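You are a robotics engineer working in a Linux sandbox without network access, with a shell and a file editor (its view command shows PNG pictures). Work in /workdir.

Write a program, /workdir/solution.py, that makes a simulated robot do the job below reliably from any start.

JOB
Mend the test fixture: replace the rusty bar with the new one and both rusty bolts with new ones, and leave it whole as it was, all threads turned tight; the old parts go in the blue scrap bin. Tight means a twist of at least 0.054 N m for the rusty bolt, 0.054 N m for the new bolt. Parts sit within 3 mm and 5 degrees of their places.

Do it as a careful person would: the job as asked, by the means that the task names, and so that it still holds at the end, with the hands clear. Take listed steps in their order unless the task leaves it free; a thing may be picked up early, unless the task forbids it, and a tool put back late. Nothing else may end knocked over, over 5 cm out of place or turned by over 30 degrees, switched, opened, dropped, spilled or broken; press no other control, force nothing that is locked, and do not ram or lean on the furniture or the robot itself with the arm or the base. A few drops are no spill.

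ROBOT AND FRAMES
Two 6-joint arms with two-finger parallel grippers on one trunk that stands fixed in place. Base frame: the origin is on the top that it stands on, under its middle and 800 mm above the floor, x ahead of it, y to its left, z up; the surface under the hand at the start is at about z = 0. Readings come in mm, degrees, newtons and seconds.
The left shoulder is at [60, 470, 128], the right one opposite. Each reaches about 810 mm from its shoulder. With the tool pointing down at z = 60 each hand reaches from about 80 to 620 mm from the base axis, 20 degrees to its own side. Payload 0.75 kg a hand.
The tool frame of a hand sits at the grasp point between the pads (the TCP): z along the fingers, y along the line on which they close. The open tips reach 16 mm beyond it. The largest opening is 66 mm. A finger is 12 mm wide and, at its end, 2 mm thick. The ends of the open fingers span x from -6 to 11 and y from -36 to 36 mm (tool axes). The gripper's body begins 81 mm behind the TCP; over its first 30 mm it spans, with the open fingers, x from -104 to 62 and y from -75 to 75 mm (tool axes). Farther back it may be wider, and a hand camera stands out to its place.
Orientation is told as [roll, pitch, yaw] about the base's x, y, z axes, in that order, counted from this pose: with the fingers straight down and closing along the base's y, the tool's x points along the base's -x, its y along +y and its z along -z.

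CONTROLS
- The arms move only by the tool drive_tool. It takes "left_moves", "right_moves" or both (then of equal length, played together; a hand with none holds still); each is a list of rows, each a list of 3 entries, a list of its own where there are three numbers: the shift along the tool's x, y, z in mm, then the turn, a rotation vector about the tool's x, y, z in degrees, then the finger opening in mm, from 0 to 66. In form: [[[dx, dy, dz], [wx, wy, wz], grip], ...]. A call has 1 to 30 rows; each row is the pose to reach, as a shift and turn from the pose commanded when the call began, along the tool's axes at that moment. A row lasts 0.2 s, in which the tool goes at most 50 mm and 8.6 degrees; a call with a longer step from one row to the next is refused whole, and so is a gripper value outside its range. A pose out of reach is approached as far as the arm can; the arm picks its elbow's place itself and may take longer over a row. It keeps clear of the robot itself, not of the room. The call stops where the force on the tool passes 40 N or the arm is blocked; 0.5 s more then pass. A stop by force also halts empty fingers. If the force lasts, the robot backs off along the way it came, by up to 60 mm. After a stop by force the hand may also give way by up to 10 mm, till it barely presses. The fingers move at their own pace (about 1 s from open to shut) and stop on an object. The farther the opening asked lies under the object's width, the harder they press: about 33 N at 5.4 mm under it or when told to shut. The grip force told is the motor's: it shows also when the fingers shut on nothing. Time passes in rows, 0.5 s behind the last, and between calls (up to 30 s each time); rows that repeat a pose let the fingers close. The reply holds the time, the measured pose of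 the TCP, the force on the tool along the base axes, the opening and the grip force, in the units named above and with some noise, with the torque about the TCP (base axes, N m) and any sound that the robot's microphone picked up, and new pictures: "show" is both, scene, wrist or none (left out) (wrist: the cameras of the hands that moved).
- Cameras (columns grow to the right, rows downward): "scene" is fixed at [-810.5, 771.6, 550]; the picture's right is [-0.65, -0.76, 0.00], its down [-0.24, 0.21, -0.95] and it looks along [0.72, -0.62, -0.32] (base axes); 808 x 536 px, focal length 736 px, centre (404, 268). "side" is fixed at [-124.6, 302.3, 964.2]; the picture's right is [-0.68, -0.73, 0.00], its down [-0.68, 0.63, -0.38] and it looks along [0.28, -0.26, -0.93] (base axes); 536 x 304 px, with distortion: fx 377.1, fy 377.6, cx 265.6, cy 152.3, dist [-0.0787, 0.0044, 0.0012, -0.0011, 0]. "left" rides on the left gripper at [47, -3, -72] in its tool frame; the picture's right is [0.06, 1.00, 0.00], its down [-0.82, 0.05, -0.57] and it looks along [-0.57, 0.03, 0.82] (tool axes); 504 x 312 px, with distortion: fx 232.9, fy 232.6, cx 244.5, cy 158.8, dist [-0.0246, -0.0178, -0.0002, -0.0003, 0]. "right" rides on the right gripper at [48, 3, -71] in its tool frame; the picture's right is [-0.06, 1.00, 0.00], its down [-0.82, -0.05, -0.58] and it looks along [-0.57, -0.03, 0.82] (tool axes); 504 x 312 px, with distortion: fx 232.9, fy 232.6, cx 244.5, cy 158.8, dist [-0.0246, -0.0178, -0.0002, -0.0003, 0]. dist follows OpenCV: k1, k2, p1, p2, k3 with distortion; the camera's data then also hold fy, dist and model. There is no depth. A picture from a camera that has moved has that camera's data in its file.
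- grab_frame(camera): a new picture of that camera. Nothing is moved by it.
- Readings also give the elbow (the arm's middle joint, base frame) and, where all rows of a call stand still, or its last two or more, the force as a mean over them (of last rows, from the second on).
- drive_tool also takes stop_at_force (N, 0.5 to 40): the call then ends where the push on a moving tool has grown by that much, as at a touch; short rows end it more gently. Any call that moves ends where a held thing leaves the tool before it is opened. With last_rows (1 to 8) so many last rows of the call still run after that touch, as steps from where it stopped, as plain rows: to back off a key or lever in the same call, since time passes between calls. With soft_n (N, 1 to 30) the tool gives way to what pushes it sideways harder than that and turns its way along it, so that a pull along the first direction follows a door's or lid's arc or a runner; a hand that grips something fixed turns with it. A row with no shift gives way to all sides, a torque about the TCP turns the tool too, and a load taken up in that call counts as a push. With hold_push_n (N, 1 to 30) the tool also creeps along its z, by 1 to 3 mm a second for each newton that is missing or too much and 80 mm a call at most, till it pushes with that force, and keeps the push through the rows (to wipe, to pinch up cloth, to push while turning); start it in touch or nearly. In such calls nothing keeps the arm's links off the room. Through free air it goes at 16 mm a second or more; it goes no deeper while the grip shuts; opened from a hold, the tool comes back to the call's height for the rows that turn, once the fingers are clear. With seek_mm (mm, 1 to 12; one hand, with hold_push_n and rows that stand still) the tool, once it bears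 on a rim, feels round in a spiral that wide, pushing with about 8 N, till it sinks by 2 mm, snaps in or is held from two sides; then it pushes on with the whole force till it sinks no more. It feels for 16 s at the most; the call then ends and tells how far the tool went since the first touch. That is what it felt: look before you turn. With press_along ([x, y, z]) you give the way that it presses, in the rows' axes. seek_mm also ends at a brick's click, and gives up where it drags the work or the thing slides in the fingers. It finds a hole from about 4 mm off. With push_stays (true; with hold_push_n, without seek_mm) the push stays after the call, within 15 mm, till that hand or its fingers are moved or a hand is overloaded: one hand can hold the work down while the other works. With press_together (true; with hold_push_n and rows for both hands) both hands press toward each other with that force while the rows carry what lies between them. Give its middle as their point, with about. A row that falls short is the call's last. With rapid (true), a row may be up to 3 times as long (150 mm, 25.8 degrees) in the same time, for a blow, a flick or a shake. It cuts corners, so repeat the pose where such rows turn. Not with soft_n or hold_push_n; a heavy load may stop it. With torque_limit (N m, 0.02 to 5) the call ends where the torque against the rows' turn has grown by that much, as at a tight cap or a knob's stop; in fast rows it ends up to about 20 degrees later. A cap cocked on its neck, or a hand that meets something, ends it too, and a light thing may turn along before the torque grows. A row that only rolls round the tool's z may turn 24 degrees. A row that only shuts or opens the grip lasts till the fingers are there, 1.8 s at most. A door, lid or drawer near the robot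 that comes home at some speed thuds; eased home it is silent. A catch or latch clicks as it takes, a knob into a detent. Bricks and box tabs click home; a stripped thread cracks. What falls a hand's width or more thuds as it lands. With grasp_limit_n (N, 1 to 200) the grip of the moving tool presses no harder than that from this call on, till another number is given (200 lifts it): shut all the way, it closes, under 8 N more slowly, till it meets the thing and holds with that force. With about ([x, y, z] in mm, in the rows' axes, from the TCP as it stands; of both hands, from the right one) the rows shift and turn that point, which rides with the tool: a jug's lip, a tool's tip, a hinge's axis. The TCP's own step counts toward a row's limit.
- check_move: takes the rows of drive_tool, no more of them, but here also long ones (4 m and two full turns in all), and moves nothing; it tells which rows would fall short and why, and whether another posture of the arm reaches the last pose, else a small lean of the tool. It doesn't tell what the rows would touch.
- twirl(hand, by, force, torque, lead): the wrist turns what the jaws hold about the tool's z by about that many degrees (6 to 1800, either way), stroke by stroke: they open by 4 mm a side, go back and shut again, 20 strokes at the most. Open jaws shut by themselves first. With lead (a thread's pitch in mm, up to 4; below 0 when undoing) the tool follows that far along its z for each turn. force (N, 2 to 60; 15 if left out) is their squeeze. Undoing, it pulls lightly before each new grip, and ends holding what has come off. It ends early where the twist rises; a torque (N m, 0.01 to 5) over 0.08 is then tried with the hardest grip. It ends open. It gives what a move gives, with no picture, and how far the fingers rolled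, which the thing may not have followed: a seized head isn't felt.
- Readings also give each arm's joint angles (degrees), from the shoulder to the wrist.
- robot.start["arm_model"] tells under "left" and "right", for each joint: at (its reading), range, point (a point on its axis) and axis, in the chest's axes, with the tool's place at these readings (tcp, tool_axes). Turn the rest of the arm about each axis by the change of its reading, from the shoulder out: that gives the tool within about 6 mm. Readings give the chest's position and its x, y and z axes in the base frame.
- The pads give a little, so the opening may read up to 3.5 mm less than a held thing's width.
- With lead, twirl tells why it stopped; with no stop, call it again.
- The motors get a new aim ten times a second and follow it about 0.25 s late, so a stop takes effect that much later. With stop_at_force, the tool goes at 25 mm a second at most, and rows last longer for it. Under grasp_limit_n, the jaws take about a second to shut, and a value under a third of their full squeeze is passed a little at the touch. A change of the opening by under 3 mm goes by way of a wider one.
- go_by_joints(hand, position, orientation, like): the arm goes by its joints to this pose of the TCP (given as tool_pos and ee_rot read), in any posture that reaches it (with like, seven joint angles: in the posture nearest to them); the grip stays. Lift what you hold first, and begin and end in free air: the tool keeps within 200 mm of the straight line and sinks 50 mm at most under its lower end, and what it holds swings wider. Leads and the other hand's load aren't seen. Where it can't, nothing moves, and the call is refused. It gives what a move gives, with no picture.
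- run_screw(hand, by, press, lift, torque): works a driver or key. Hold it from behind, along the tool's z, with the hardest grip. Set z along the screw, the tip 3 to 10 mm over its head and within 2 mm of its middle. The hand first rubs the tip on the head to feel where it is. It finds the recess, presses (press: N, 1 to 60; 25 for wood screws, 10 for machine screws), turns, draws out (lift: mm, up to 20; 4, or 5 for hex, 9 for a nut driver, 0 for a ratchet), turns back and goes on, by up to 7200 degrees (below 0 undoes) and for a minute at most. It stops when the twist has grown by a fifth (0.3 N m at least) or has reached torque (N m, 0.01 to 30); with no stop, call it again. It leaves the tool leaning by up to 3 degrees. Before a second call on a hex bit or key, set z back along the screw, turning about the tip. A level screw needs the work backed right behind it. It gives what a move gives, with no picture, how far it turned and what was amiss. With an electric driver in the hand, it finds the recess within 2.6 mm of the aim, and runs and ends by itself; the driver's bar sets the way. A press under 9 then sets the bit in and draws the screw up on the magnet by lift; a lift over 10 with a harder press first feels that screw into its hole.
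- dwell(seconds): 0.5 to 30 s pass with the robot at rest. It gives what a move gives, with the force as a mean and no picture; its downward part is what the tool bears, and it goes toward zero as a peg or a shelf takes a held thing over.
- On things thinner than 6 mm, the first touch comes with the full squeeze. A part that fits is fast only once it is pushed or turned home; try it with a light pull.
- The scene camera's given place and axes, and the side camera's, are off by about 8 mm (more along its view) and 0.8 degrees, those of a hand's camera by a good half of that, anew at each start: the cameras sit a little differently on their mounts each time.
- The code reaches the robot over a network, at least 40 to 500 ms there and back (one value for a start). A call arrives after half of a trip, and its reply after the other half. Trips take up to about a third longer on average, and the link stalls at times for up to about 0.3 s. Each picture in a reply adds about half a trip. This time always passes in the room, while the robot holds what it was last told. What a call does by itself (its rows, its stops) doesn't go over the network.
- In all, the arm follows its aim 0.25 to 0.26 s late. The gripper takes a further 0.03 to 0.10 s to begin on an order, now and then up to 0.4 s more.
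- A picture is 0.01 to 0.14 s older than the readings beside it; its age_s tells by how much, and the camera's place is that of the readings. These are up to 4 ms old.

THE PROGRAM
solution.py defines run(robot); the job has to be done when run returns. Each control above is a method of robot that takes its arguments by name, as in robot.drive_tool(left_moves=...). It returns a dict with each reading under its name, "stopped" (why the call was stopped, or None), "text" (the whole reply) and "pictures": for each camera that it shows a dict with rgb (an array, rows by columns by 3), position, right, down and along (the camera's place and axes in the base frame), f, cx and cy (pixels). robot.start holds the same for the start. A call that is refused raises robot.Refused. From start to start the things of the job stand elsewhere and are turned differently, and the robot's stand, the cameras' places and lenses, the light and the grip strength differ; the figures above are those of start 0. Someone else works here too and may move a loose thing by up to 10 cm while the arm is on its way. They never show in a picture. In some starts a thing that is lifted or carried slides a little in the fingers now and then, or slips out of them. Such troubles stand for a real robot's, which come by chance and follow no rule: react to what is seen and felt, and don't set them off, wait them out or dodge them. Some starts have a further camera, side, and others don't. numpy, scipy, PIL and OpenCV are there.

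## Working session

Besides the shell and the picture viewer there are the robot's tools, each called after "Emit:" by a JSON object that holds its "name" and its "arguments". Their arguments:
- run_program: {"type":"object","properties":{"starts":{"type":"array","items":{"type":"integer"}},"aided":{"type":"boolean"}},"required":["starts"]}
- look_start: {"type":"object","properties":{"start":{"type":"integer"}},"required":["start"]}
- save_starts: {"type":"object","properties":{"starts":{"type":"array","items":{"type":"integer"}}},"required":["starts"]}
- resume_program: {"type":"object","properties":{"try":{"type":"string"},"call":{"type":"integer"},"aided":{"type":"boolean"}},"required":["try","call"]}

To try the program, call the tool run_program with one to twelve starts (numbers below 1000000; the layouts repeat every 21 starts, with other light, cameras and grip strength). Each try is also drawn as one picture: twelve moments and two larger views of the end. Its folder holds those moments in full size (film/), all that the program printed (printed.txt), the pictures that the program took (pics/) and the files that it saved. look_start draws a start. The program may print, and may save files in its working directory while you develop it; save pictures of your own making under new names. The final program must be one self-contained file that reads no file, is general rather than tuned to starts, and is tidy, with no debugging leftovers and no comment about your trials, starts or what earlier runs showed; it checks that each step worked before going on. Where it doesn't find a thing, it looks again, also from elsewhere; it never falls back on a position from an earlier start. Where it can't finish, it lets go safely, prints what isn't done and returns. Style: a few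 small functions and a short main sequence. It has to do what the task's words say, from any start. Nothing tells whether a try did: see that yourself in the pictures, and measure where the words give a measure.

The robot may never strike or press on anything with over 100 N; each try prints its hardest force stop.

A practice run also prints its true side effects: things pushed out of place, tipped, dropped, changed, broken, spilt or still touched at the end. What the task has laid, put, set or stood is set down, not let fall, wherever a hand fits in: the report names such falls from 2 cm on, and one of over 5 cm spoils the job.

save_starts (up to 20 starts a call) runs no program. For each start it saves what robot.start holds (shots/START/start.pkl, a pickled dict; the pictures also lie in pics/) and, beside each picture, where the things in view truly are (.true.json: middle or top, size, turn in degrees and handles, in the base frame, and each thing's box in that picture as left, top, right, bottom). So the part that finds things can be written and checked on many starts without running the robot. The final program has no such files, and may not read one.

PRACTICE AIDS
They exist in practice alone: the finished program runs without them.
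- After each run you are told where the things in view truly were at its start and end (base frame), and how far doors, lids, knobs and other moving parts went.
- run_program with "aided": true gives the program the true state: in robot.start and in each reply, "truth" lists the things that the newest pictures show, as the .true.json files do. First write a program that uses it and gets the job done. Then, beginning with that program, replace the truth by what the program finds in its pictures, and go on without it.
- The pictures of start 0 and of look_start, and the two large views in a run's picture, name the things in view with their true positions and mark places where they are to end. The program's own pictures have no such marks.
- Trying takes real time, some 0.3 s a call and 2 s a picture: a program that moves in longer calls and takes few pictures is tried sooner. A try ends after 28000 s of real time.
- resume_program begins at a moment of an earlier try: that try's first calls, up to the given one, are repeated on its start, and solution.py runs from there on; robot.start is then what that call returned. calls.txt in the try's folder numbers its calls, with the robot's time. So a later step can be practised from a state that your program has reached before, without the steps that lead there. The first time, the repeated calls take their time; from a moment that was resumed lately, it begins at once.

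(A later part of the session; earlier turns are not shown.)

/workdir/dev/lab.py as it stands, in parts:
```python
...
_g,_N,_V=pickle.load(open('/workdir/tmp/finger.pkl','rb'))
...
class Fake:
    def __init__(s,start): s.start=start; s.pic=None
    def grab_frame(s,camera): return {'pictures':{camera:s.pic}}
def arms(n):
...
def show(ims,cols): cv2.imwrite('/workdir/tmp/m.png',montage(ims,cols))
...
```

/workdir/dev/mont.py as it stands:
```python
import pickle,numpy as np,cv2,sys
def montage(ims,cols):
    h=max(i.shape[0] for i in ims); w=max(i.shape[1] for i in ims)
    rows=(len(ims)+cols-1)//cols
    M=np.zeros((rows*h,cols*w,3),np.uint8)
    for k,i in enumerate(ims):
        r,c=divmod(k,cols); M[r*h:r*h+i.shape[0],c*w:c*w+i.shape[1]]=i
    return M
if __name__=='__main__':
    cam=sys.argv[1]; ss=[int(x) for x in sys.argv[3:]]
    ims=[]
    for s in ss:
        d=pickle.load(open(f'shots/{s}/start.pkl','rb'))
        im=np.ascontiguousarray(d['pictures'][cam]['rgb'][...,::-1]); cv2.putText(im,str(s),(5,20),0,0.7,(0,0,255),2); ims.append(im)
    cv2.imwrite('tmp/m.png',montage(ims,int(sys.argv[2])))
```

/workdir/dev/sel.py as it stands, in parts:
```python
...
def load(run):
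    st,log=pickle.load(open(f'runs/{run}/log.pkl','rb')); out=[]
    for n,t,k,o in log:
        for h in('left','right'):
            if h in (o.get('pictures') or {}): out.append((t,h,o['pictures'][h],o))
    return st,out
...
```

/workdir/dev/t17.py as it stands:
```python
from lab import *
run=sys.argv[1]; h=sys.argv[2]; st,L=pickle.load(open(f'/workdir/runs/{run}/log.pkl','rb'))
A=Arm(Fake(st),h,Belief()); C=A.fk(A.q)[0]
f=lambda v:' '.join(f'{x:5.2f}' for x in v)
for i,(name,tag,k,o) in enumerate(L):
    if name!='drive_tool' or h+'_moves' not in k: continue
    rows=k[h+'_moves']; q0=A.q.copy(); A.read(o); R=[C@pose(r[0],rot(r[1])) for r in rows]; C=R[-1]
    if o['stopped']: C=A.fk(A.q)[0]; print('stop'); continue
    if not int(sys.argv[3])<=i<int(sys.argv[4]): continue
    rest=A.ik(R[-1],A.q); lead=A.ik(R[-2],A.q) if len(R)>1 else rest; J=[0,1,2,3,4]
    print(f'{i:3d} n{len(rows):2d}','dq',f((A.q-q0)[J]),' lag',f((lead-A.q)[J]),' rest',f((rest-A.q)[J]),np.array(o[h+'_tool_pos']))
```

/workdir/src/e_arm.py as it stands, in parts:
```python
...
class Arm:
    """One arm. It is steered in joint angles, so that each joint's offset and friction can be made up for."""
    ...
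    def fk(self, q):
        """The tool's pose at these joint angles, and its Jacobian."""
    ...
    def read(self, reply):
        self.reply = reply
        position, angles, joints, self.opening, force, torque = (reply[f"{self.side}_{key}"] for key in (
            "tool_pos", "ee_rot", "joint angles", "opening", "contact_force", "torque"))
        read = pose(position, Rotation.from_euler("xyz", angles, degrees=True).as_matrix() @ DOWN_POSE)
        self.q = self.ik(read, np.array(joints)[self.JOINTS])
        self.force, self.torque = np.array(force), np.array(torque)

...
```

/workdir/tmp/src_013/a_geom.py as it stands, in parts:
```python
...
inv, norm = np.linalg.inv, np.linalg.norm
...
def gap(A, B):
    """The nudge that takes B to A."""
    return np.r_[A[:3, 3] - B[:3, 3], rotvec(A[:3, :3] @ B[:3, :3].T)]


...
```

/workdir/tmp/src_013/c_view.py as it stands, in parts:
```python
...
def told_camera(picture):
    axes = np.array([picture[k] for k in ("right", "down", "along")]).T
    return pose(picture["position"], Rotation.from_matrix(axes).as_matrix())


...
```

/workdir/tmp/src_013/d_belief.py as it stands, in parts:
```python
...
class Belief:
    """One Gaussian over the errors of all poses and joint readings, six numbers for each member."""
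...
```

Emit:
{"name": "run_program", "arguments": {"starts": [5,6,7,8,9,10,11,12,13], "aided": true}}

```text
start 5: the program ran to its end; ended at 102 s after 65 calls; force stops 0; side effects: none; picture: runs/015_start5/film.png
truly, at the start (base frame, mm): new bar middle [223.0, 52.0, 13.0], turned -83.0 degrees; new bolt middle [231.0, 140.0, 20.0], turned 88.0 degrees; new bolt middle [219.0, 186.0, 20.0], turned -162.0 degrees; rusty bar middle [120.0, -20.0, 63.0], turned -90.0 degrees; rusty bolt middle [120.0, 8.0, 63.0], turned -90.0 degrees; rusty bolt middle [120.0, -48.0, 63.0], turned -90.0 degrees; blue scrap bin top [137.0, -220.0, 3.0], turned -64.0 degrees; fixture leaflet middle [371.0, 136.0, 133.0], turned -86.0 degrees; parts bin middle [432.0, -161.0, 38.0], turned -92.0 degrees; blue scrap bin middle [136.0, -220.0, 38.0], turned -64.0 degrees; vise handle middle [564.0, -136.0, 47.0], turned to 0.0 degrees (shut 0.0, open 360.0); test fixture middle [120.0, -20.0, 27.0], turned -90.0 degrees; spares board middle [113.0, 229.0, 12.0], turned -86.0 degrees; vise jaw middle [564.0, 46.0, 33.0], slid to 61.6 (shut 0.0, open 97.0); test block middle [563.0, 91.0, 43.0], turned -90.0 degrees
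truly, at the end (base frame, mm): new bar middle [223.0, 52.0, 13.0], turned -83.0 degrees; new bolt middle [231.0, 140.0, 20.0], turned 88.0 degrees; new bolt middle [219.0, 186.0, 20.0], turned -162.0 degrees; rusty bar middle [120.0, -20.0, 63.0], turned -90.0 degrees; rusty bolt middle [120.0, 8.0, 63.0], turned -90.0 degrees; rusty bolt middle [120.0, -48.0, 63.0], turned -90.0 degrees; blue scrap bin top [137.0, -220.0, 3.0], turned -64.0 degrees; spares board middle [113.0, 229.0, 12.0], turned -86.0 degrees; fixture leaflet middle [371.0, 136.0, 133.0], turned -86.0 degrees; blue scrap bin middle [136.0, -220.0, 38.0], turned -64.0 degrees; test fixture middle [120.0, -20.0, 27.0], turned -90.0 degrees; parts bin middle [432.0, -161.0, 38.0], turned -92.0 degrees; test block middle [563.0, 91.0, 43.0], turned -90.0 degrees; vise release button middle [515.0, -23.0, 48.0], slid to -0.0 (shut 0.0, open 6.0); vise jaw middle [564.0, 46.0, 33.0], slid to 61.6 (shut 0.0, open 97.0); test block middle [245.0, 640.0, 34.0], turned -102.0 degrees
truly, parts that move: vise handle turns from 0 (shut) to 360 (open) degrees: 0 at the start, 0 to 0 on the way, 0 at the end; vise jaw slides from 0 (shut) to 97 (open) mm: 61.6 at the start, 61.6 to 61.6 on the way, 61.6 at the end; vise release button slides from 0 (shut) to 6 (open) mm: -0 at the start, -0 to -0 on the way, -0 at the end

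start 6: the program ran to its end; ended at 89 s after 57 calls; force stops 0; side effects: none; picture: runs/015_start6/film.png
truly, at the start (base frame, mm): new bar middle [-6.0, 274.0, 18.0], turned -27.0 degrees; new bolt middle [180.0, 226.0, 20.0], turned 170.0 degrees; new bolt middle [202.0, 326.0, 20.0], turned 34.0 degrees; rusty bar middle [120.0, 30.0, 63.0], turned -90.0 degrees; rusty bolt middle [120.0, 58.0, 63.0], turned -90.0 degrees; rusty bolt middle [120.0, 2.0, 63.0], turned -90.0 degrees; blue scrap bin top [146.0, -138.0, 3.0], turned -100.0 degrees; parts bin middle [365.0, -590.0, 38.0], turned -90.0 degrees; medium bolt middle [383.0, -558.0, 7.0], turned -112.0 degrees; fixture leaflet middle [331.0, 280.0, 133.0], turned -90.0 degrees; short bolt middle [371.0, -580.0, 14.0], turned -139.0 degrees; short bolt middle [375.0, -578.0, 8.0], turned -123.0 degrees; medium bolt middle [383.0, -584.0, 7.0], turned -124.0 degrees; medium bolt middle [352.0, -576.0, 8.0], turned -8.0 degrees; pin rack middle [222.0, -635.0, 11.0], turned -90.0 degrees; short bolt middle [390.0, 692.0, 70.0], turned -82.0 degrees
truly, at the end (base frame, mm): new bar middle [-6.0, 274.0, 18.0], turned -27.0 degrees; new bolt middle [180.0, 226.0, 20.0], turned 170.0 degrees; new bolt middle [202.0, 326.0, 20.0], turned 34.0 degrees; rusty bar middle [120.0, 30.0, 63.0], turned -90.0 degrees; rusty bolt middle [120.0, 58.0, 63.0], turned -90.0 degrees; rusty bolt middle [120.0, 2.0, 63.0], turned -90.0 degrees; blue scrap bin top [146.0, -138.0, 3.0], turned -100.0 degrees; fixture leaflet middle [331.0, 280.0, 133.0], turned -90.0 degrees; spares board middle [72.0, 233.0, 12.0], turned -102.0 degrees; blue scrap bin middle [145.0, -138.0, 38.0], turned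 -100.0 degrees; test block middle [245.0, 690.0, 34.0], turned -102.0 degrees; test fixture middle [120.0, 30.0, 27.0], turned -90.0 degrees; parts bin middle [432.0, -111.0, 38.0], turned -92.0 degrees; pin rack middle [222.0, -635.0, 11.0], turned -90.0 degrees; medium bolt middle [383.0, -558.0, 7.0], turned -112.0 degrees; medium bolt middle [352.0, -576.0, 8.0], turned -8.0 degrees
truly, parts that move: vise release button slides from 0 (shut) to 6 (open) mm: -0 at the start, -0 to -0 on the way, -0 at the end

start 7: the program ran to its end; ended at 90 s after 54 calls; force stops 0; side effects: none; picture: runs/015_start7/film.png
truly, at the start (base frame, mm): new bar middle [168.0, 305.0, 17.0], turned 89.0 degrees; new bolt middle [22.0, 237.0, 20.0], turned -108.0 degrees; new bolt middle [32.0, 294.0, 20.0], turned 10.0 degrees; rusty bar middle [120.0, 30.0, 63.0], turned -90.0 degrees; rusty bolt middle [120.0, 58.0, 63.0], turned -90.0 degrees; rusty bolt middle [120.0, 2.0, 63.0], turned -90.0 degrees; blue scrap bin top [177.0, -176.0, 3.0], turned -102.0 degrees; parts bin middle [365.0, -590.0, 38.0], turned -90.0 degrees; medium bolt middle [383.0, -558.0, 7.0], turned -112.0 degrees; short bolt middle [371.0, -580.0, 14.0], turned -139.0 degrees; fixture leaflet middle [315.0, 269.0, 133.0], turned -90.0 degrees; short bolt middle [375.0, -578.0, 8.0], turned -123.0 degrees; medium bolt middle [383.0, -584.0, 7.0], turned -124.0 degrees; medium bolt middle [352.0, -576.0, 8.0], turned -8.0 degrees; pin rack middle [222.0, -635.0, 11.0], turned -90.0 degrees; short bolt middle [390.0, 692.0, 70.0], turned -82.0 degrees
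truly, at the end (base frame, mm): new bar middle [168.0, 305.0, 17.0], turned 89.0 degrees; new bolt middle [22.0, 237.0, 20.0], turned -108.0 degrees; new bolt middle [32.0, 294.0, 20.0], turned 10.0 degrees; rusty bar middle [120.0, 30.0, 63.0], turned -90.0 degrees; rusty bolt middle [120.0, 58.0, 63.0], turned -90.0 degrees; rusty bolt middle [120.0, 2.0, 63.0], turned -90.0 degrees; blue scrap bin top [177.0, -176.0, 3.0], turned -102.0 degrees; spares board middle [100.0, 230.0, 12.0], turned -90.0 degrees; blue scrap bin middle [176.0, -176.0, 38.0], turned -102.0 degrees; fixture leaflet middle [315.0, 269.0, 133.0], turned -90.0 degrees; test fixture middle [120.0, 30.0, 27.0], turned -90.0 degrees; parts bin middle [432.0, -111.0, 38.0], turned -92.0 degrees; pin rack middle [222.0, -635.0, 11.0], turned -90.0 degrees; medium bolt middle [383.0, -558.0, 7.0], turned -112.0 degrees; medium bolt middle [352.0, -576.0, 8.0], turned -8.0 degrees; short bolt middle [371.0, -580.0, 14.0], turned -139.0 degrees
truly, parts that move: vise release button slides from 0 (shut) to 6 (open) mm: -0 at the start, -0 to -0 on the way, -0 at the end

start 8: the program ran to its end; ended at 117 s after 65 calls; force stops 0; side effects: none; picture: runs/015_start8/film.png
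truly, at the start (base frame, mm): new bar middle [26.0, 252.0, 13.0], turned 120.0 degrees; new bolt middle [25.0, 90.0, 20.0], turned 30.0 degrees; new bolt middle [211.0, 24.0, 20.0], turned -147.0 degrees; rusty bar middle [120.0, -70.0, 63.0], turned -90.0 degrees; rusty bolt middle [120.0, -42.0, 63.0], turned -90.0 degrees; rusty bolt middle [120.0, -98.0, 63.0], turned -90.0 degrees; blue scrap bin top [142.0, -258.0, 3.0], turned -106.0 degrees; fixture leaflet middle [353.0, 89.0, 133.0], turned -86.0 degrees; parts bin middle [432.0, -211.0, 38.0], turned -92.0 degrees; blue scrap bin middle [141.0, -258.0, 38.0], turned -106.0 degrees; spares board middle [110.0, 122.0, 12.0], turned -90.0 degrees; vise jaw middle [564.0, -4.0, 33.0], slid to 61.6 (shut 0.0, open 97.0); vise handle middle [564.0, -186.0, 47.0], turned to 0.0 degrees (shut 0.0, open 360.0); test fixture middle [120.0, -70.0, 27.0], turned -90.0 degrees
truly, at the end (base frame, mm): new bar middle [26.0, 252.0, 13.0], turned 120.0 degrees; new bolt middle [25.0, 90.0, 20.0], turned 30.0 degrees; new bolt middle [211.0, 24.0, 20.0], turned -147.0 degrees; rusty bar middle [120.0, -70.0, 63.0], turned -90.0 degrees; rusty bolt middle [120.0, -42.0, 63.0], turned -90.0 degrees; rusty bolt middle [120.0, -98.0, 63.0], turned -90.0 degrees; blue scrap bin top [142.0, -258.0, 3.0], turned -106.0 degrees; test fixture middle [120.0, -70.0, 27.0], turned -90.0 degrees; fixture leaflet middle [353.0, 89.0, 133.0], turned -86.0 degrees; spares board middle [110.0, 122.0, 12.0], turned -90.0 degrees; blue scrap bin middle [141.0, -258.0, 38.0], turned -106.0 degrees; parts bin middle [432.0, -211.0, 38.0], turned -92.0 degrees; test block middle [245.0, 590.0, 34.0], turned -102.0 degrees; vise jaw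 middle [564.0, -4.0, 33.0], slid to 61.6 (shut 0.0, open 97.0); vise handle middle [564.0, -186.0, 47.0], turned to 0.0 degrees (shut 0.0, open 360.0); test block middle [395.0, 610.0, 34.0], turned -82.0 degrees
truly, parts that move: vise jaw slides from 0 (shut) to 97 (open) mm: 61.6 at the start, 61.6 to 61.6 on the way, 61.6 at the end; vise handle turns from 0 (shut) to 360 (open) degrees: 0 at the start, 0 to 0 on the way, 0 at the end; bench scale tare button slides from 0 (shut) to 2 (open) mm: -0 at the start, -0 to -0 on the way, -0 at the end; vise release button slides from 0 (shut) to 6 (open) mm: -0 at the start, -0 to -0 on the way, -0 at the end

start 9: the program ran to its end; ended at 113 s after 67 calls; force stops 0; side effects: none; picture: runs/015_start9/film.png
truly, at the start (base frame, mm): new bar middle [205.0, 29.0, 13.0], turned 79.0 degrees; new bolt middle [170.0, 147.0, 20.0], turned 173.0 degrees; new bolt middle [215.0, 318.0, 20.0], turned 112.0 degrees; rusty bar middle [120.0, 30.0, 63.0], turned -90.0 degrees; rusty bolt middle [120.0, 58.0, 63.0], turned -90.0 degrees; rusty bolt middle [120.0, 2.0, 63.0], turned -90.0 degrees; blue scrap bin top [78.0, -203.0, 3.0], turned -70.0 degrees; fixture leaflet middle [369.0, 205.0, 133.0], turned -86.0 degrees; parts bin middle [432.0, -111.0, 38.0], turned -92.0 degrees; test fixture middle [120.0, 30.0, 27.0], turned -90.0 degrees; long bolt middle [555.0, 124.0, 89.0], turned -90.0 degrees; vise release button middle [516.0, 27.0, 48.0], slid to -0.0 (shut 0.0, open 6.0); test block middle [563.0, 141.0, 43.0], turned -90.0 degrees; vise jaw middle [564.0, 96.0, 33.0], slid to 61.6 (shut 0.0, open 97.0); vise handle middle [564.0, -86.0, 47.0], turned to 0.0 degrees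 (shut 0.0, open 360.0); blue scrap bin middle [77.0, -203.0, 38.0], turned -70.0 degrees
truly, at the end (base frame, mm): new bar middle [205.0, 29.0, 13.0], turned 79.0 degrees; new bolt middle [170.0, 147.0, 20.0], turned 173.0 degrees; new bolt middle [215.0, 318.0, 20.0], turned 112.0 degrees; rusty bar middle [120.0, 30.0, 63.0], turned -90.0 degrees; rusty bolt middle [120.0, 58.0, 63.0], turned -90.0 degrees; rusty bolt middle [120.0, 2.0, 63.0], turned -90.0 degrees; blue scrap bin top [78.0, -203.0, 3.0], turned -70.0 degrees; spares board middle [51.0, 221.0, 12.0], turned -74.0 degrees; fixture leaflet middle [369.0, 205.0, 133.0], turned -86.0 degrees; blue scrap bin middle [77.0, -203.0, 38.0], turned -70.0 degrees; test fixture middle [120.0, 30.0, 27.0], turned -90.0 degrees; test block middle [245.0, 690.0, 34.0], turned -102.0 degrees; parts bin middle [432.0, -111.0, 38.0], turned -92.0 degrees; pin rack middle [222.0, -635.0, 11.0], turned -90.0 degrees; parts bin middle [364.0, -590.0, 38.0], turned -90.0 degrees; short bolt middle [390.0, 692.0, 70.0], turned -82.0 degrees
truly, parts that move: vise release button slides from 0 (shut) to 6 (open) mm: -0 at the start, -0 to -0 on the way, -0 at the end; vise jaw slides from 0 (shut) to 97 (open) mm: 61.6 at the start, 61.6 to 61.6 on the way, 61.6 at the end; vise handle turns from 0 (shut) to 360 (open) degrees: 0 at the start, 0 to 0 on the way, 0 at the end

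start 10: the program ran to its end; ended at 117 s after 62 calls; force stops 0; side effects: none; picture: runs/015_start10/film.png
truly, at the start (base frame, mm): new bar middle [77.0, 182.0, 21.0], turned -124.0 degrees; new bolt middle [124.0, 257.0, 20.0], turned -83.0 degrees; new bolt middle [203.0, 5.0, 20.0], turned -165.0 degrees; rusty bar middle [120.0, -70.0, 63.0], turned -90.0 degrees; rusty bolt middle [120.0, -42.0, 63.0], turned -90.0 degrees; rusty bolt middle [120.0, -98.0, 63.0], turned -90.0 degrees; blue scrap bin top [180.0, -286.0, 3.0], turned -66.0 degrees; fixture leaflet middle [340.0, 108.0, 133.0], turned -91.0 degrees; parts bin middle [432.0, -211.0, 38.0], turned -92.0 degrees; blue scrap bin middle [180.0, -286.0, 38.0], turned -66.0 degrees; vise release button middle [515.0, -73.0, 48.0], slid to -0.0 (shut 0.0, open 6.0); long bolt middle [555.0, 24.0, 89.0], turned -90.0 degrees; vise handle middle [564.0, -186.0, 47.0], turned to 0.0 degrees (shut 0.0, open 360.0); test fixture middle [120.0, -70.0, 27.0], turned -90.0 degrees; spares board middle [116.0, 121.0, 12.0], turned -101.0 degrees; test block middle [563.0, 41.0, 43.0], turned -90.0 degrees
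truly, at the end (base frame, mm): new bar middle [77.0, 182.0, 21.0], turned -124.0 degrees; new bolt middle [124.0, 257.0, 20.0], turned -83.0 degrees; new bolt middle [203.0, 5.0, 20.0], turned -165.0 degrees; rusty bar middle [120.0, -70.0, 63.0], turned -90.0 degrees; rusty bolt middle [120.0, -42.0, 63.0], turned -90.0 degrees; rusty bolt middle [120.0, -98.0, 63.0], turned -90.0 degrees; blue scrap bin top [180.0, -286.0, 3.0], turned -66.0 degrees; spares board middle [116.0, 121.0, 12.0], turned -101.0 degrees; fixture leaflet middle [340.0, 108.0, 133.0], turned -91.0 degrees; test fixture middle [120.0, -70.0, 27.0], turned -90.0 degrees; blue scrap bin middle [180.0, -286.0, 38.0], turned -66.0 degrees; parts bin middle [432.0, -211.0, 38.0], turned -92.0 degrees; long bolt middle [555.0, 24.0, 89.0], turned -90.0 degrees; test block middle [563.0, 41.0, 43.0], turned -90.0 degrees; vise jaw middle [564.0, -4.0, 33.0], slid to 61.6 (shut 0.0, open 97.0); vise handle middle [564.0, -186.0, 47.0], turned to 0.0 degrees (shut 0.0, open 360.0)
truly, parts that move: vise release button slides from 0 (shut) to 6 (open) mm: -0 at the start, -0 to -0 on the way, -0 at the end; vise handle turns from 0 (shut) to 360 (open) degrees: 0 at the start, 0 to 0 on the way, 0 at the end; vise jaw slides from 0 (shut) to 97 (open) mm: 61.6 at the start, 61.6 to 61.6 on the way, 61.6 at the end

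start 11: the program ran to its end; ended at 94 s after 61 calls; force stops 0; side effects: none; picture: runs/015_start11/film.png
truly, at the start (base frame, mm): new bar middle [81.0, 203.0, 21.0], turned -178.0 degrees; new bolt middle [203.0, -38.0, 20.0], turned -89.0 degrees; new bolt middle [78.0, 51.0, 20.0], turned -33.0 degrees; rusty bar middle [120.0, -70.0, 63.0], turned -90.0 degrees; rusty bolt middle [120.0, -42.0, 63.0], turned -90.0 degrees; rusty bolt middle [120.0, -98.0, 63.0], turned -90.0 degrees; blue scrap bin top [66.0, -257.0, 3.0], turned -81.0 degrees; fixture leaflet middle [371.0, 161.0, 133.0], turned -95.0 degrees; vise release button middle [515.0, -73.0, 48.0], slid to -0.0 (shut 0.0, open 6.0); test block middle [562.0, 41.0, 43.0], turned -90.0 degrees; parts bin middle [432.0, -211.0, 38.0], turned -92.0 degrees; vise jaw middle [564.0, -4.0, 33.0], slid to 61.6 (shut 0.0, open 97.0); spares board middle [131.0, 155.0, 12.0], turned -73.0 degrees; test fixture middle [120.0, -70.0, 27.0], turned -90.0 degrees; vise handle middle [564.0, -186.0, 47.0], turned to 0.0 degrees (shut 0.0, open 360.0); blue scrap bin middle [65.0, -257.0, 38.0], turned -81.0 degrees
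truly, at the end (base frame, mm): new bar middle [81.0, 203.0, 21.0], turned -178.0 degrees; new bolt middle [203.0, -38.0, 20.0], turned -89.0 degrees; new bolt middle [78.0, 51.0, 20.0], turned -33.0 degrees; rusty bar middle [120.0, -70.0, 63.0], turned -90.0 degrees; rusty bolt middle [120.0, -42.0, 63.0], turned -90.0 degrees; rusty bolt middle [120.0, -98.0, 63.0], turned -90.0 degrees; blue scrap bin top [66.0, -257.0, 3.0], turned -81.0 degrees; spares board middle [131.0, 155.0, 12.0], turned -73.0 degrees; test fixture middle [120.0, -70.0, 27.0], turned -90.0 degrees; blue scrap bin middle [65.0, -257.0, 38.0], turned -81.0 degrees; fixture leaflet middle [371.0, 161.0, 133.0], turned -95.0 degrees; parts bin middle [432.0, -211.0, 38.0], turned -92.0 degrees; vise release button middle [515.0, -73.0, 48.0], slid to -0.0 (shut 0.0, open 6.0)
truly, parts that move: vise release button slides from 0 (shut) to 6 (open) mm: -0 at the start, -0 to -0 on the way, -0 at the end; vise jaw slides from 0 (shut) to 97 (open) mm: 61.6 at the start, 61.6 to 61.6 on the way, 61.6 at the end; vise handle turns from 0 (shut) to 360 (open) degrees: 0 at the start, 0 to 0 on the way, 0 at the end; bench scale tare button slides from 0 (shut) to 2 (open) mm: -0 at the start, -0 to -0 on the way, -0 at the end

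start 12: the program ran to its end; ended at 48 s after 33 calls; force stops 0; side effects: none; picture: runs/015_start12/film.png
truly, at the start (base frame, mm): new bar middle [-3.0, 170.0, 13.0], turned 29.0 degrees; new bolt middle [220.0, 64.0, 20.0], turned 54.0 degrees; new bolt middle [210.0, -50.0, 20.0], turned -46.0 degrees; rusty bar middle [120.0, -120.0, 63.0], turned -90.0 degrees; rusty bolt middle [120.0, -92.0, 63.0], turned -90.0 degrees; rusty bolt middle [120.0, -148.0, 63.0], turned -90.0 degrees; blue scrap bin top [171.0, -307.0, 3.0], turned -97.0 degrees; short bolt middle [390.0, 542.0, 70.0], turned -82.0 degrees; test block middle [395.0, 560.0, 34.0], turned -82.0 degrees; sash bolt middle [673.0, 494.0, 236.0], slid to -0.0 (shut 0.0, open 22.0); test block middle [245.0, 540.0, 34.0], turned -102.0 degrees; blue scrap bin middle [171.0, -307.0, 38.0], turned -97.0 degrees; parts bin middle [432.0, -261.0, 38.0], turned -92.0 degrees; sun gear middle [535.0, 560.0, 11.0], turned -176.0 degrees; sash lever middle [670.0, 520.0, 117.0], turned to -0.0 degrees (shut 0.0, open 80.0); gauge slider middle [595.0, 738.0, 202.0], slid to 0.0 (shut 0.0, open 130.0)
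truly, at the end (base frame, mm): new bar middle [-3.0, 170.0, 13.0], turned 29.0 degrees; new bolt middle [220.0, 64.0, 20.0], turned 54.0 degrees; new bolt middle [210.0, -50.0, 20.0], turned -46.0 degrees; rusty bar middle [120.0, -120.0, 63.0], turned -90.0 degrees; rusty bolt middle [120.0, -92.0, 63.0], turned -90.0 degrees; rusty bolt middle [120.0, -148.0, 63.0], turned -90.0 degrees; blue scrap bin top [171.0, -307.0, 3.0], turned -97.0 degrees; spares board middle [130.0, 62.0, 12.0], turned -84.0 degrees; blue scrap bin middle [171.0, -307.0, 38.0], turned -97.0 degrees; test fixture middle [120.0, -120.0, 27.0], turned -90.0 degrees; fixture leaflet middle [364.0, 113.0, 133.0], turned -86.0 degrees; parts bin middle [432.0, -261.0, 38.0], turned -92.0 degrees; vise release button middle [515.0, -123.0, 48.0], slid to -0.0 (shut 0.0, open 6.0)
truly, parts that move: sash bolt slides from 0 (shut) to 22 (open) mm: -0 at the start, -0 to -0 on the way, -0 at the end; sash lever turns from 0 (shut) to 80 (open) degrees: -0 at the start, -0 to -0 on the way, -0 at the end; gauge slider slides from 0 (shut) to 130 (open) mm: 0 at the start, 0 to 0 on the way, 0 at the end; bench scale tare button slides from 0 (shut) to 2 (open) mm: -0 at the start, -0 to -0 on the way, -0 at the end; vise release button slides from 0 (shut) to 6 (open) mm: -0 at the start, -0 to -0 on the way, -0 at the end

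start 13: the program ran to its end; ended at 101 s after 58 calls; force stops 0; side effects: none; picture: runs/015_start13/film.png
truly, at the start (base frame, mm): new bar middle [65.0, 230.0, 21.0], turned -107.0 degrees; new bolt middle [227.0, 104.0, 20.0], turned 27.0 degrees; new bolt middle [136.0, 310.0, 7.0], turned 34.0 degrees; rusty bar middle [120.0, 30.0, 63.0], turned -90.0 degrees; rusty bolt middle [120.0, 58.0, 63.0], turned -90.0 degrees; rusty bolt middle [120.0, 2.0, 63.0], turned -90.0 degrees; blue scrap bin top [121.0, -134.0, 3.0], turned -96.0 degrees; parts bin middle [365.0, -590.0, 38.0], turned -90.0 degrees; medium bolt middle [383.0, -558.0, 7.0], turned -112.0 degrees; short bolt middle [371.0, -580.0, 14.0], turned -139.0 degrees; short bolt middle [375.0, -578.0, 8.0], turned -123.0 degrees; medium bolt middle [352.0, -576.0, 8.0], turned -8.0 degrees; medium bolt middle [383.0, -584.0, 7.0], turned -124.0 degrees; pin rack middle [222.0, -635.0, 11.0], turned -90.0 degrees; fixture leaflet middle [377.0, 244.0, 133.0], turned -89.0 degrees; short bolt middle [390.0, 692.0, 70.0], turned -82.0 degrees
truly, at the end (base frame, mm): new bar middle [65.0, 230.0, 21.0], turned -107.0 degrees; new bolt middle [227.0, 104.0, 20.0], turned 27.0 degrees; new bolt middle [136.0, 310.0, 7.0], turned 34.0 degrees; rusty bar middle [120.0, 30.0, 63.0], turned -90.0 degrees; rusty bolt middle [120.0, 58.0, 63.0], turned -90.0 degrees; rusty bolt middle [120.0, 2.0, 63.0], turned -90.0 degrees; blue scrap bin top [121.0, -134.0, 3.0], turned -96.0 degrees; spares board middle [96.0, 221.0, 12.0], turned -107.0 degrees; blue scrap bin middle [121.0, -134.0, 38.0], turned -96.0 degrees; fixture leaflet middle [377.0, 244.0, 133.0], turned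 -89.0 degrees; test fixture middle [120.0, 30.0, 27.0], turned -90.0 degrees; test block middle [245.0, 690.0, 34.0], turned -102.0 degrees; parts bin middle [432.0, -111.0, 38.0], turned -92.0 degrees; pin rack middle [222.0, -635.0, 11.0], turned -90.0 degrees; medium bolt middle [383.0, -558.0, 7.0], turned -112.0 degrees; medium bolt middle [352.0, -576.0, 8.0], turned -8.0 degrees
truly, parts that move: sash bolt slides from 0 (shut) to 22 (open) mm: -0 at the start, -0 to -0 on the way, -0 at the end; vise release button slides from 0 (shut) to 6 (open) mm: -0 at the start, -0 to -0 on the way, -0 at the end; vise jaw slides from 0 (shut) to 97 (open) mm: 61.6 at the start, 61.6 to 61.6 on the way, 61.6 at the end
```

```bash
cd /workdir && for d in runs/015_start*; do echo $d; grep -E 'trim|plan|giveup|Error|!' $d/out.txt | cut -c13-120; done
```

```text
runs/015_start10
plan new bar left -124 0
    trim 1 [-1.5 -1.   1. ] [-0.3 -0.   0.5]
plan new bolt left -53 25
    trim 5 [-1.5 -1.   1. ] [ 0.5 -0.5 -0.6]
plan new bolt left -75 25
    trim 4 [-1.5 -1.   1. ] [-0.5 -0.2  0.1]
runs/015_start11
plan new bar left 2 0
    trim 3 [-1.5 -1.   1. ] [ 0.4 -0.   0.1]
plan new bolt left -59 25
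    trim 5 [-1.5 -1.   1. ] [-0.4 -0.5  0.4]
plan new bolt left -123 25
    trim 5 [-1.5 -1.   1. ] [-0.1 -0.3  0.4]
runs/015_start12
plan new bar left 29 25
  ! ['new bar'] ["left hand out of reach, approached as far as the arm can: row 9 (row 9: the arm would meet
runs/015_start13
plan new bar left -107 0
    trim 5 [-1.5 -1.   1. ] [-0.  -0.  -0.4]
plan new bolt left -63 25
    trim 4 [-1.5 -1.   1. ] [-0.1  0.4 -0.3]
plan new bolt left -56 25
  ! ['new bolt'] ["left hand out of reach, approached as far as the arm can: row 22 (row 22: the arm would m
  ! ['new bolt'] ["left hand out of reach, approached as far as the arm can: row 2 (row 2: the arm would mee
runs/015_start5
plan new bar left -83 25
    trim 5 [-1.5 -1.   1. ] [-0.2  0.8 -1.5]
plan new bolt left -62 25
    trim 5 [-1.5 -1.   1. ] [-1.1  0.5 -0.7]
plan new bolt left -72 25
    trim 5 [-1.5 -1.   1. ] [-0.5  0.  -0.7]
runs/015_start6
plan new bar left -27 0
    trim 2 [-1.5 -1.   1. ] [ 0.   0.2 -0.5]
plan new bolt left -40 25
    trim 2 [-1.5 -1.   1. ] [-0.2  0.1 -0.3]
plan new bolt left -56 25
    trim 1 [-1.5 -1.   1. ] [-0.3 -0.  -0.1]
runs/015_start7
plan new bar left -91 0
    trim 2 [-1.5 -1.   1. ] [ 0.1 -0.  -0.5]
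plan new bolt left -78 25
    trim 5 [-1.5 -1.   1. ] [ 0.9 -0.   0.3]
plan new bolt left -80 25
  ! ['new bolt'] ['left hand out of reach, approached as far as the arm can: row 24 (row 24: joint 6 at its 
  ! ['new bolt'] ['left hand out of reach, approached as far as the arm can: row 1 (row 1: joint 6 at its en
runs/015_start8
plan new bar left -60 0
    trim 3 [-1.5 -1.   1. ] [ 0.3 -0.1  0.1]
plan new bolt left -60 25
    trim 5 [-1.5 -1.   1. ] [-1.1  0.3  0.5]
plan new bolt right 63 25
    trim 5 [-1.5 -1.   1. ] [-0.   0.5  0.7]
runs/015_start9
plan new bar right 79 0
    trim 5 [-1.5 -1.   1. ] [-0.3 -0.7 -1.5]
plan new bolt left -97 25
    trim 3 [-1.5 -1.   1. ] [ 0.2  0.2 -0. ]
plan new bolt left -38 25
    trim 5 [-1.5 -1.   1. ] [-0.2 -0.7  0.5]
```

```bash
cd /workdir/dev && tail -8 ../runs/015_start12/out.txt | cut -c1-200; cat > t21.py <<'E'
from lab import *
for run in sys.argv[1:]:
    st,L=pickle.load(open(f'/workdir/runs/{run}/log.pkl','rb')); prev={h:st for h in('left','right')}
    for i,(name,tag,k,o) in enumerate(L):
        if name!='drive_tool': continue
        h='left' if 'left_moves' in k else 'right'
        if 'out of reach' in o['text']:
            print(run,i,len(k[h+'_moves']),[l[40:300] for l in o['text'].split('\n') if 'out of reach' in l],'\n  from',prev[h][h+'_tool_pos'],prev[h][h+'_joint angles'],'\n  to',o[h+'_tool_pos'],o[h+'_joint angles'],o['stopped'])
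        prev[h]=o
print(st['arm_model']['left']['range'])
E
python t21.py 015_start12 015_start13 015_start7; python t17.py 015_start5 left 34 52
```

```text
  File "solution.py", line 842, in f
    o=getattr(s.r,name)(**k); LOG.append((name,'/'.join(TAG),k,o)); LAST.update(o)
    return self._answer()
           ~~~~~~~~~~~~^^
Refused: row 1 steps farther than a row can; nothing moved
015_start12 31 24 ["r as the arm can: row 9 (row 9: the arm would meet the robot's body; short by 12.0 mm and 5.0 degrees)"] 
  from [125.5, -31.8, 170.8] [81.5, 16.2, 0.0, 81.6, 3.0, 62.3, -9.0] 
  to [38.9, 26.9, 160.8] [93.9, 13.9, 0.0, 84.8, -2.8, 76.4, 49.3] None
015_start13 54 25 ["r as the arm can: row 22 (row 22: the arm would meet the robot's body; short by 16.0 mm and 1.0 degrees)"] 
  from [208.9, 136.2, 150.1] [66.6, -11.8, 0.0, 122.0, -1.8, 44.0, 5.3] 
  to [82.9, 380.2, 146.1] [128.8, -71.5, 0.0, 151.9, -21.8, 91.6, 69.4] None
015_start13 55 5 ["r as the arm can: row 2 (row 2: the arm would meet the robot's body; short by 8.0 mm and 1.0 degrees)"] 
  from [82.9, 380.2, 146.1] [128.8, -71.5, 0.0, 151.9, -21.8, 91.6, 69.4] 
  to [88.1, 375.9, 131.3] [117.3, -71.6, 0.0, 154.7, -20.0, 85.3, 59.9] None
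015_start7 50 30 ['r as the arm can: row 24 (row 24: joint 6 at its end (1 is at the shoulder); short by 4.0 mm and 7.0 degrees)'] 
  from [17.3, 282.3, 147.0] [121.8, -46.2, 0.0, 146.3, -20.7, 62.5, 48.6] 
  to [20.8, 330.1, 143.4] [109.1, -23.1, 0.0, 132.4, -2.5, 92.8, 175.3] None
015_start7 51 29 ['r as the arm can: row 1 (row 1: joint 6 at its end (1 is at the shoulder); short by 2.0 mm and 5.0 degrees)'] 
  from [20.8, 330.1, 143.4] [109.1, -23.1, 0.0, 132.4, -2.5, 92.8, 175.3] 
  to [21.9, 330.0, 143.0] [108.2, -23.1, 0.0, 132.5, -2.3, 92.8, 175.3] None
[[-175.0, 175.0], [-104.0, 70.0], [0.0, 0.0], [2.0, 178.0], [-175.0, 175.0], [-105.0, 126.0], [-175.0, 175.0]]
 34 n 4 dq -0.04 -1.85 -3.30 -1.16  4.74  lag  0.04 -0.18 -0.78 -0.14  0.23  rest  0.04  0.43 -0.29 -0.02  0.08 [217.5 155.1 146. ]
 35 n 5 dq  4.23 10.97 -11.10 -2.16 -0.25  lag  0.28  0.66 -0.77 -0.20  0.08  rest  0.17 -0.02 -0.33 -0.08 -0.06 [225.5  93.7 142.2]
 36 n 6 dq  0.30  6.59  7.95  3.71 -14.25  lag  0.08  0.48  0.34  0.30 -0.26  rest -0.03 -0.15 -0.08  0.18 -0.13 [222.   93.4  67.3]
 38 n 4 dq -0.03  0.28  0.00  0.23 -0.14  lag -0.23  0.51 -0.08 -0.06  0.01  rest -0.12 -0.05 -0.08 -0.05  0.01 [222.   93.2  65.5]
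 39 n 4 dq -0.17 -0.08  0.01 -0.21  0.14  lag -0.16 -0.52  0.27  0.16 -0.13  rest -0.04  0.01 -0.20  0.16 -0.13 [223.2  94.2  65.8]
 40 n 4 dq -0.07  0.01 -0.03 -0.09 -0.13  lag -0.11 -0.57 -0.17  0.25  0.00  rest  0.01 -0.01 -0.17  0.25  0.00 [224.1  94.   66. ]
 41 n 4 dq -0.01 -0.04  0.09  0.19 -0.11  lag  0.17 -0.59  0.23  0.06  0.11  rest  0.05 -0.02 -0.25  0.06  0.11 [223.9  94.   66. ]
 42 n 4 dq  0.01 -0.00  0.22 -0.04 -0.00  lag  0.04 -0.64  0.09  0.09  0.12  rest  0.04 -0.06 -0.39  0.09  0.12 [223.3  95.2  64.8]
 43 n 6 dq -0.04 -6.44 -9.11 -4.02 15.00  lag  0.12 -1.00 -0.18 -0.15  0.12  rest  0.00 -0.41  0.30 -0.02 -0.02 [227.2  91.4 144.6]
 44 n 8 dq -0.76 -29.26 26.00 -11.45  0.63  lag  0.30  0.02  0.38 -0.03 -0.08  rest  0.42  0.49  0.02  0.10 -0.22 [193.2 232.  150.5]
 46 n 5 dq  0.36 13.01 -9.02 -0.05 -3.69  lag  0.29  0.66 -0.66  0.15 -0.03  rest  0.18  0.13 -0.27  0.16  0.10 [218.7 177.7 145.7]
 47 n 5 dq  0.49  4.65  6.84  0.06 -11.69  lag -0.12  0.71 -0.09  0.10  0.39  rest -0.24  0.18 -0.48  0.10  0.51 [213.9 176.7  93.9]
 49 n 4 dq -0.03  0.02 -0.05 -0.36  0.55  lag -0.26  0.76 -0.43  0.46 -0.05  rest -0.16  0.21 -0.43  0.46 -0.05 [214.1 178.4  93.3]
 50 n 4 dq  0.05  0.12 -0.02 -0.05 -0.20  lag -0.28  0.82 -0.74  0.52  0.15  rest -0.17  0.27 -0.39  0.52  0.16 [214.2 177.7  93. ]
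 51 n 4 dq -0.04  0.10 -0.10  0.11  0.19  lag -0.27  0.73 -0.64  0.40 -0.03  rest -0.15  0.16 -0.26  0.40 -0.03 [214.2 177.8  92.7]
```

```bash
cd /workdir/dev && cat >> lab.py <<'E'
RUNS=lambda pat='01[45]':sorted((os.path.basename(d) for d in glob.glob(f'/workdir/runs/{pat}_start*')),key=lambda r:int(r.split('start')[1]))
def logof(run): return pickle.load(open(f'/workdir/runs/{run}/log.pkl','rb'))
def alltruth(run):
    st,L=logof(run); T={}
    for o in [st]+[l[3] for l in L]:
        for t in o.get('truth',[]):
            if 'centre' in t and all(norm(np.subtract(t['centre'],u['centre']))>5 for u in T.get(t['name'],[])): T.setdefault(t['name'],[]).append(t)
    return T
E
cat > t22.py <<'E'
from lab import *
ims=[]
for run in RUNS():
    st,L=logof(run); P=[o['pictures']['left'] for n,t,k,o in L if t=='survey' and 'left' in (o.get('pictures') or {})]
    im=np.ascontiguousarray(P[1]['rgb'][...,::-1]); cv2.putText(im,run,(5,305),0,0.5,(0,0,255),1); ims.append(im)
    B=Belief(); A=Arm(Fake(st),'left',B); print(run,gap(A.mount,_N['left']),P[0]['f'],P[0]['cx'],P[0]['cy'],np.median(P[0]['rgb'][:60,150:300].reshape(-1,3),0))
show(ims[:12],3)
E
python t22.py
```

```text
Traceback (most recent call last):
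  File "/workdir/dev/t22.py", line 6, in <module>
    B=Belief(); A=Arm(Fake(st),'left',B); print(run,gap(A.mount,_N['left']),P[0]['f'],P[0]['cx'],P[0]['cy'],np.median(P[0]['rgb'][:60,150:300].reshape(-1,3),0))
                                                                ^^
NameError: name '_N' is not defined
```

```bash
cd /workdir/dev && echo "NOMINAL,MOUNTV=_N,_V" >> lab.py && sed -i 's/_N\[/NOMINAL[/' t22.py && python t22.py
```

```text
014_start1 [-0.05  0.78 -0.09  0.02 -0.03 -0.01] 232.9 244.5 158.8 [198. 181. 153.]
014_start2 [ 0.78  0.05  0.21  0.01 -0.01  0.04] 232.9 244.5 158.8 [209. 193. 167.]
014_start3 [ 0.26  0.25 -0.17 -0.05 -0.06  0.06] 232.9 244.5 158.8 [179. 166. 145.]
014_start4 [ 0.43 -0.57  0.04 -0.01  0.04 -0.01] 232.9 244.5 158.8 [194. 181. 160.]
015_start5 [ 0.74  0.29 -0.24  0.04  0.03 -0.03] 232.9 244.5 158.8 [211. 198. 168.]
015_start6 [-0.6  -0.52 -0.27  0.02 -0.07 -0.1 ] 232.9 244.5 158.8 [156. 148. 131.]
015_start7 [-0.7   0.05 -0.16 -0.02  0.05 -0.05] 232.9 244.5 158.8 [196. 178. 154.]
015_start8 [ 0.48  0.43 -0.07  0.02 -0.07 -0.04] 232.9 244.5 158.8 [210. 187. 164.]
015_start9 [-0.11  0.67  0.23 -0.02 -0.01  0.01] 232.9 244.5 158.8 [168. 160. 138.]
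015_start10 [ 0.16 -0.59 -0.07 -0.05 -0.02  0.15] 232.9 244.5 158.8 [194. 186. 159.]
015_start11 [-0.45 -0.37  0.32  0.04 -0.01  0.13] 232.9 244.5 158.8 [183. 169. 146.]
015_start12 [-0.66 -0.03 -0.1   0.04  0.08  0.03] 232.9 244.5 158.8 [158. 148. 128.]
015_start13 [-0.06  0.27 -0.36  0.02  0.05 -0.01] 232.9 244.5 158.8 [193. 185. 163.]
```

View /workdir/tmp/m.png

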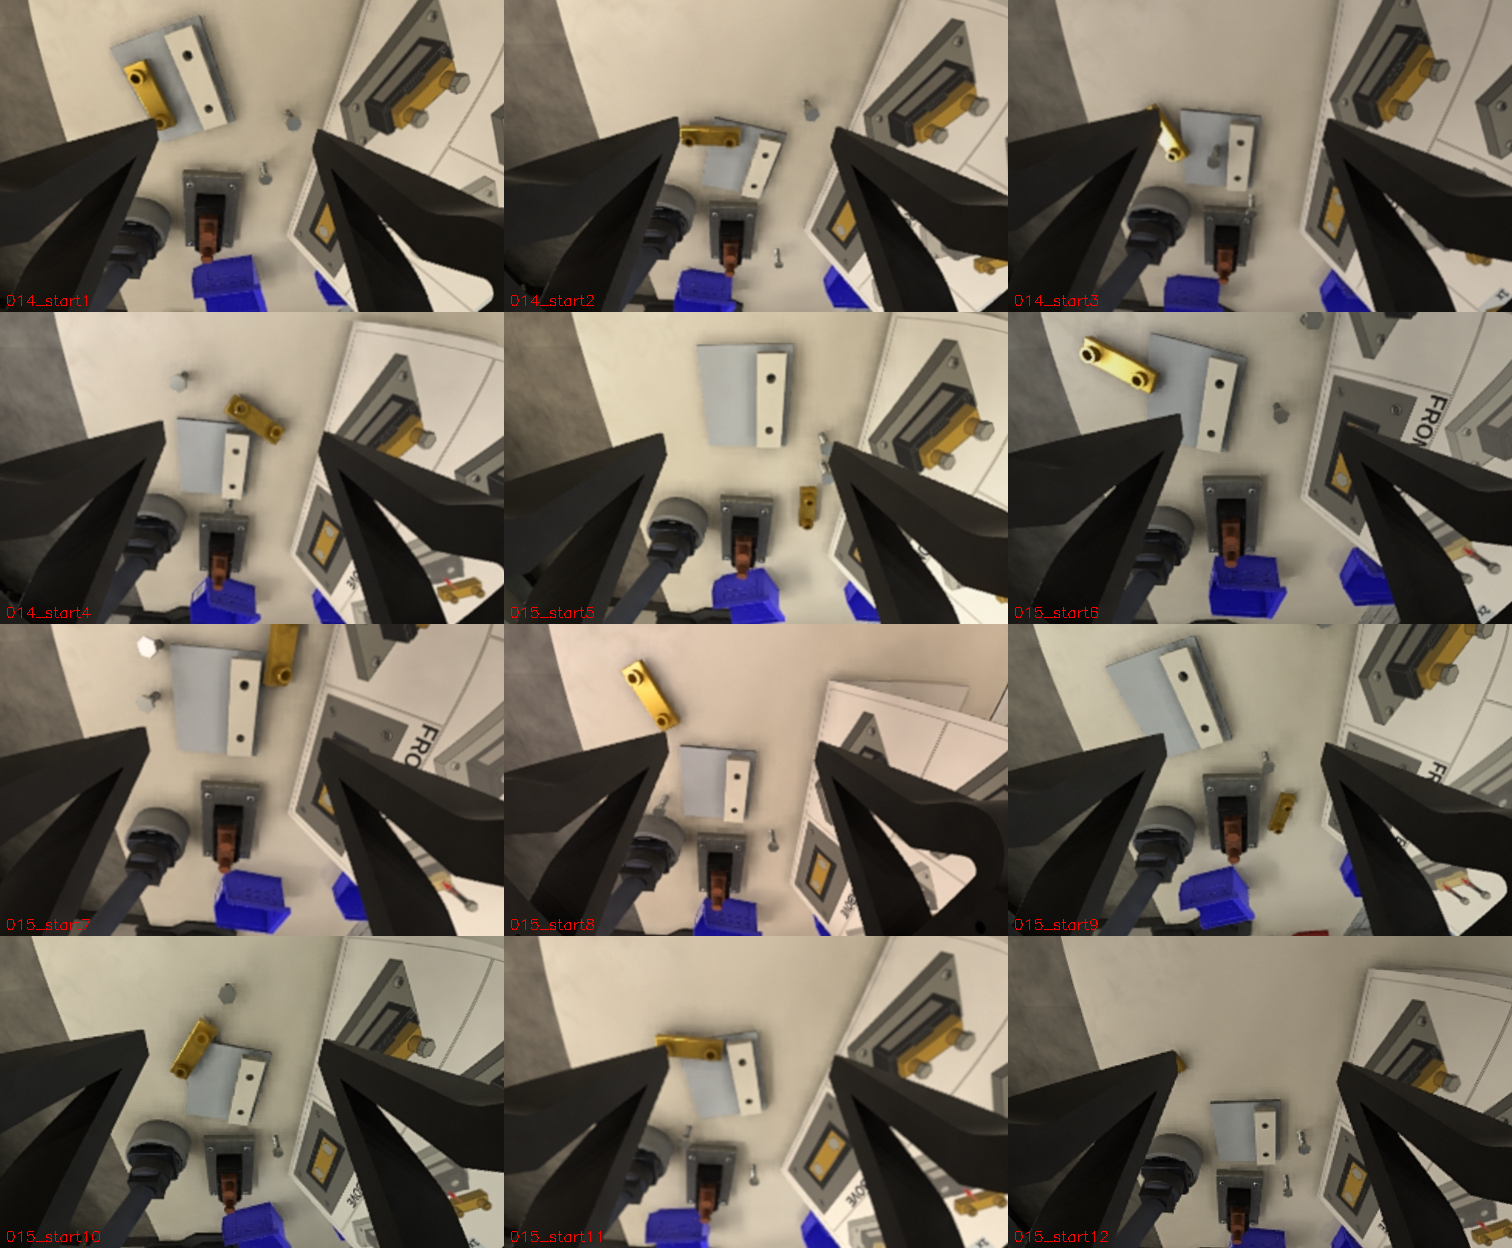

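```bash
cd /workdir/dev && cat > t23.py <<'E'
from lab import *
st,L=logof('015_start5'); A=Arm(Fake(st),'left',Belief()); G=[]
for n,t,k,o in L:
    if 'left_tool_pos' in o: A.read(o); last=o
    if 'left' in (o.get('pictures') or {}): G.append(gap(inv(A.fk(A.q)[0])@told_camera(o['pictures']['left']),NOMINAL['left']))
print(np.array(G))
for i in list(range(36,43))+list(range(47,52)):
    o=L[i][3]
    if 'left_tool_pos' in o: A.read(o); print(i,o['left_tool_pos'],o['left_ee_rot'],o['left_joint angles'],A.q)
for i in range(11,24):
    o=L[i][3]
    if 'left_tool_pos' in o: print(i,o['left_tool_pos'],o['left_ee_rot'],o['left_joint angles'])
E
python t23.py
```

```text
[[-0.06 -0.54 -0.04  0.1  -0.1  -0.06]
 [-0.2  -0.69 -0.11  0.09 -0.02 -0.08]
 [-0.17 -0.72 -0.02  0.03 -0.05 -0.08]
 [-0.21 -0.53 -0.26  0.11  0.   -0.02]
 [-0.34 -0.54 -0.06  0.07 -0.01  0.01]
 [-0.1  -0.52 -0.46  0.01 -0.03 -0.1 ]
 [ 0.29 -0.38  0.31  0.06 -0.03 -0.06]
 [ 0.07 -0.55 -0.14  0.04 -0.   -0.08]
 [ 0.36 -0.45 -0.19  0.09 -0.02 -0.06]
 [ 0.12 -0.7  -0.22  0.02 -0.02 -0.08]
 [ 0.22 -0.42 -0.04  0.04  0.01 -0.05]
 [ 0.08 -0.49 -0.18  0.06 -0.02 -0.03]]
36 [222.0, 93.4, 67.3] [2.7, -24.1, -86.2] [63.5, 4.9, 0.0, 120.1, 12.3, 32.2, -31.2] [ 63.58   4.89 120.13  12.24  32.21 -31.14]
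38 [222.0, 93.2, 65.5] [2.7, -24.0, -86.5] [63.5, 5.2, 0.0, 120.1, 12.4, 32.1, -31.6] [ 63.55   5.17 120.14  12.48  32.08 -31.68]
39 [223.2, 94.2, 65.8] [2.7, -23.9, -86.2] [63.3, 5.2, 0.0, 120.2, 12.3, 32.1, -31.5] [ 63.38   5.09 120.14  12.26  32.21 -31.38]
40 [224.1, 94.0, 66.0] [2.8, -24.0, -86.1] [63.3, 5.1, 0.0, 120.2, 12.3, 32.0, -31.3] [ 63.31   5.11 120.11  12.17  32.08 -31.26]
41 [223.9, 94.0, 66.0] [2.8, -24.1, -86.2] [63.3, 5.1, 0.0, 120.2, 12.3, 32.0, -31.5] [ 63.3    5.07 120.2   12.37  31.97 -31.53]
42 [223.3, 95.2, 64.8] [2.7, -23.9, -86.1] [63.3, 5.1, 0.0, 120.4, 12.3, 31.9, -31.5] [ 63.31   5.06 120.42  12.33  31.97 -31.43]
47 [213.9, 176.7, 93.9] [2.9, -25.6, -66.2] [63.3, -12.9, 0.0, 135.1, -3.2, 32.2, 0.0] [ 63.36 -12.98 135.13  -3.14  32.23   0.04]
49 [214.1, 178.4, 93.3] [2.9, -25.1, -65.7] [63.3, -12.9, 0.0, 135.1, -3.5, 32.7, 0.7] [ 63.33 -12.96 135.08  -3.5   32.78   0.75]
50 [214.2, 177.7, 93.0] [2.9, -25.2, -65.7] [63.3, -12.8, 0.0, 135.1, -3.5, 32.5, 0.7] [ 63.38 -12.83 135.07  -3.55  32.58   0.85]
51 [214.2, 177.8, 92.7] [2.9, -25.0, -65.8] [63.3, -12.7, 0.0, 135.0, -3.5, 32.7, 0.6] [ 63.34 -12.73 134.97  -3.44  32.77   0.62]
11 [148.2, 309.7, 230.4] [-0.4, 0.3, 0.0] [60.7, -33.7, 0.0, 120.0, 0.5, 93.5, 60.6]
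12 [148.4, 309.5, 230.8] [-0.4, 0.2, 0.0] [60.7, -33.7, 0.0, 119.9, 0.5, 93.6, 60.6]
14 [148.6, 309.5, 230.9] [-0.4, 0.2, 0.0] [60.7, -33.7, 0.0, 119.9, 0.4, 93.6, 60.6]
16 [148.7, 309.5, 231.0] [-0.5, 0.2, 0.0] [60.6, -33.7, 0.0, 119.9, 0.4, 93.6, 60.6]
18 [148.7, 309.4, 231.2] [-0.5, 0.2, 0.0] [60.6, -33.7, 0.0, 119.8, 0.4, 93.6, 60.6]
20 [148.8, 309.4, 231.3] [-0.5, 0.2, 0.0] [60.6, -33.7, 0.0, 119.8, 0.4, 93.6, 60.6]
22 [148.8, 309.3, 231.3] [-0.5, 0.2, 0.0] [60.6, -33.7, 0.0, 119.8, 0.4, 93.6, 60.6]
```

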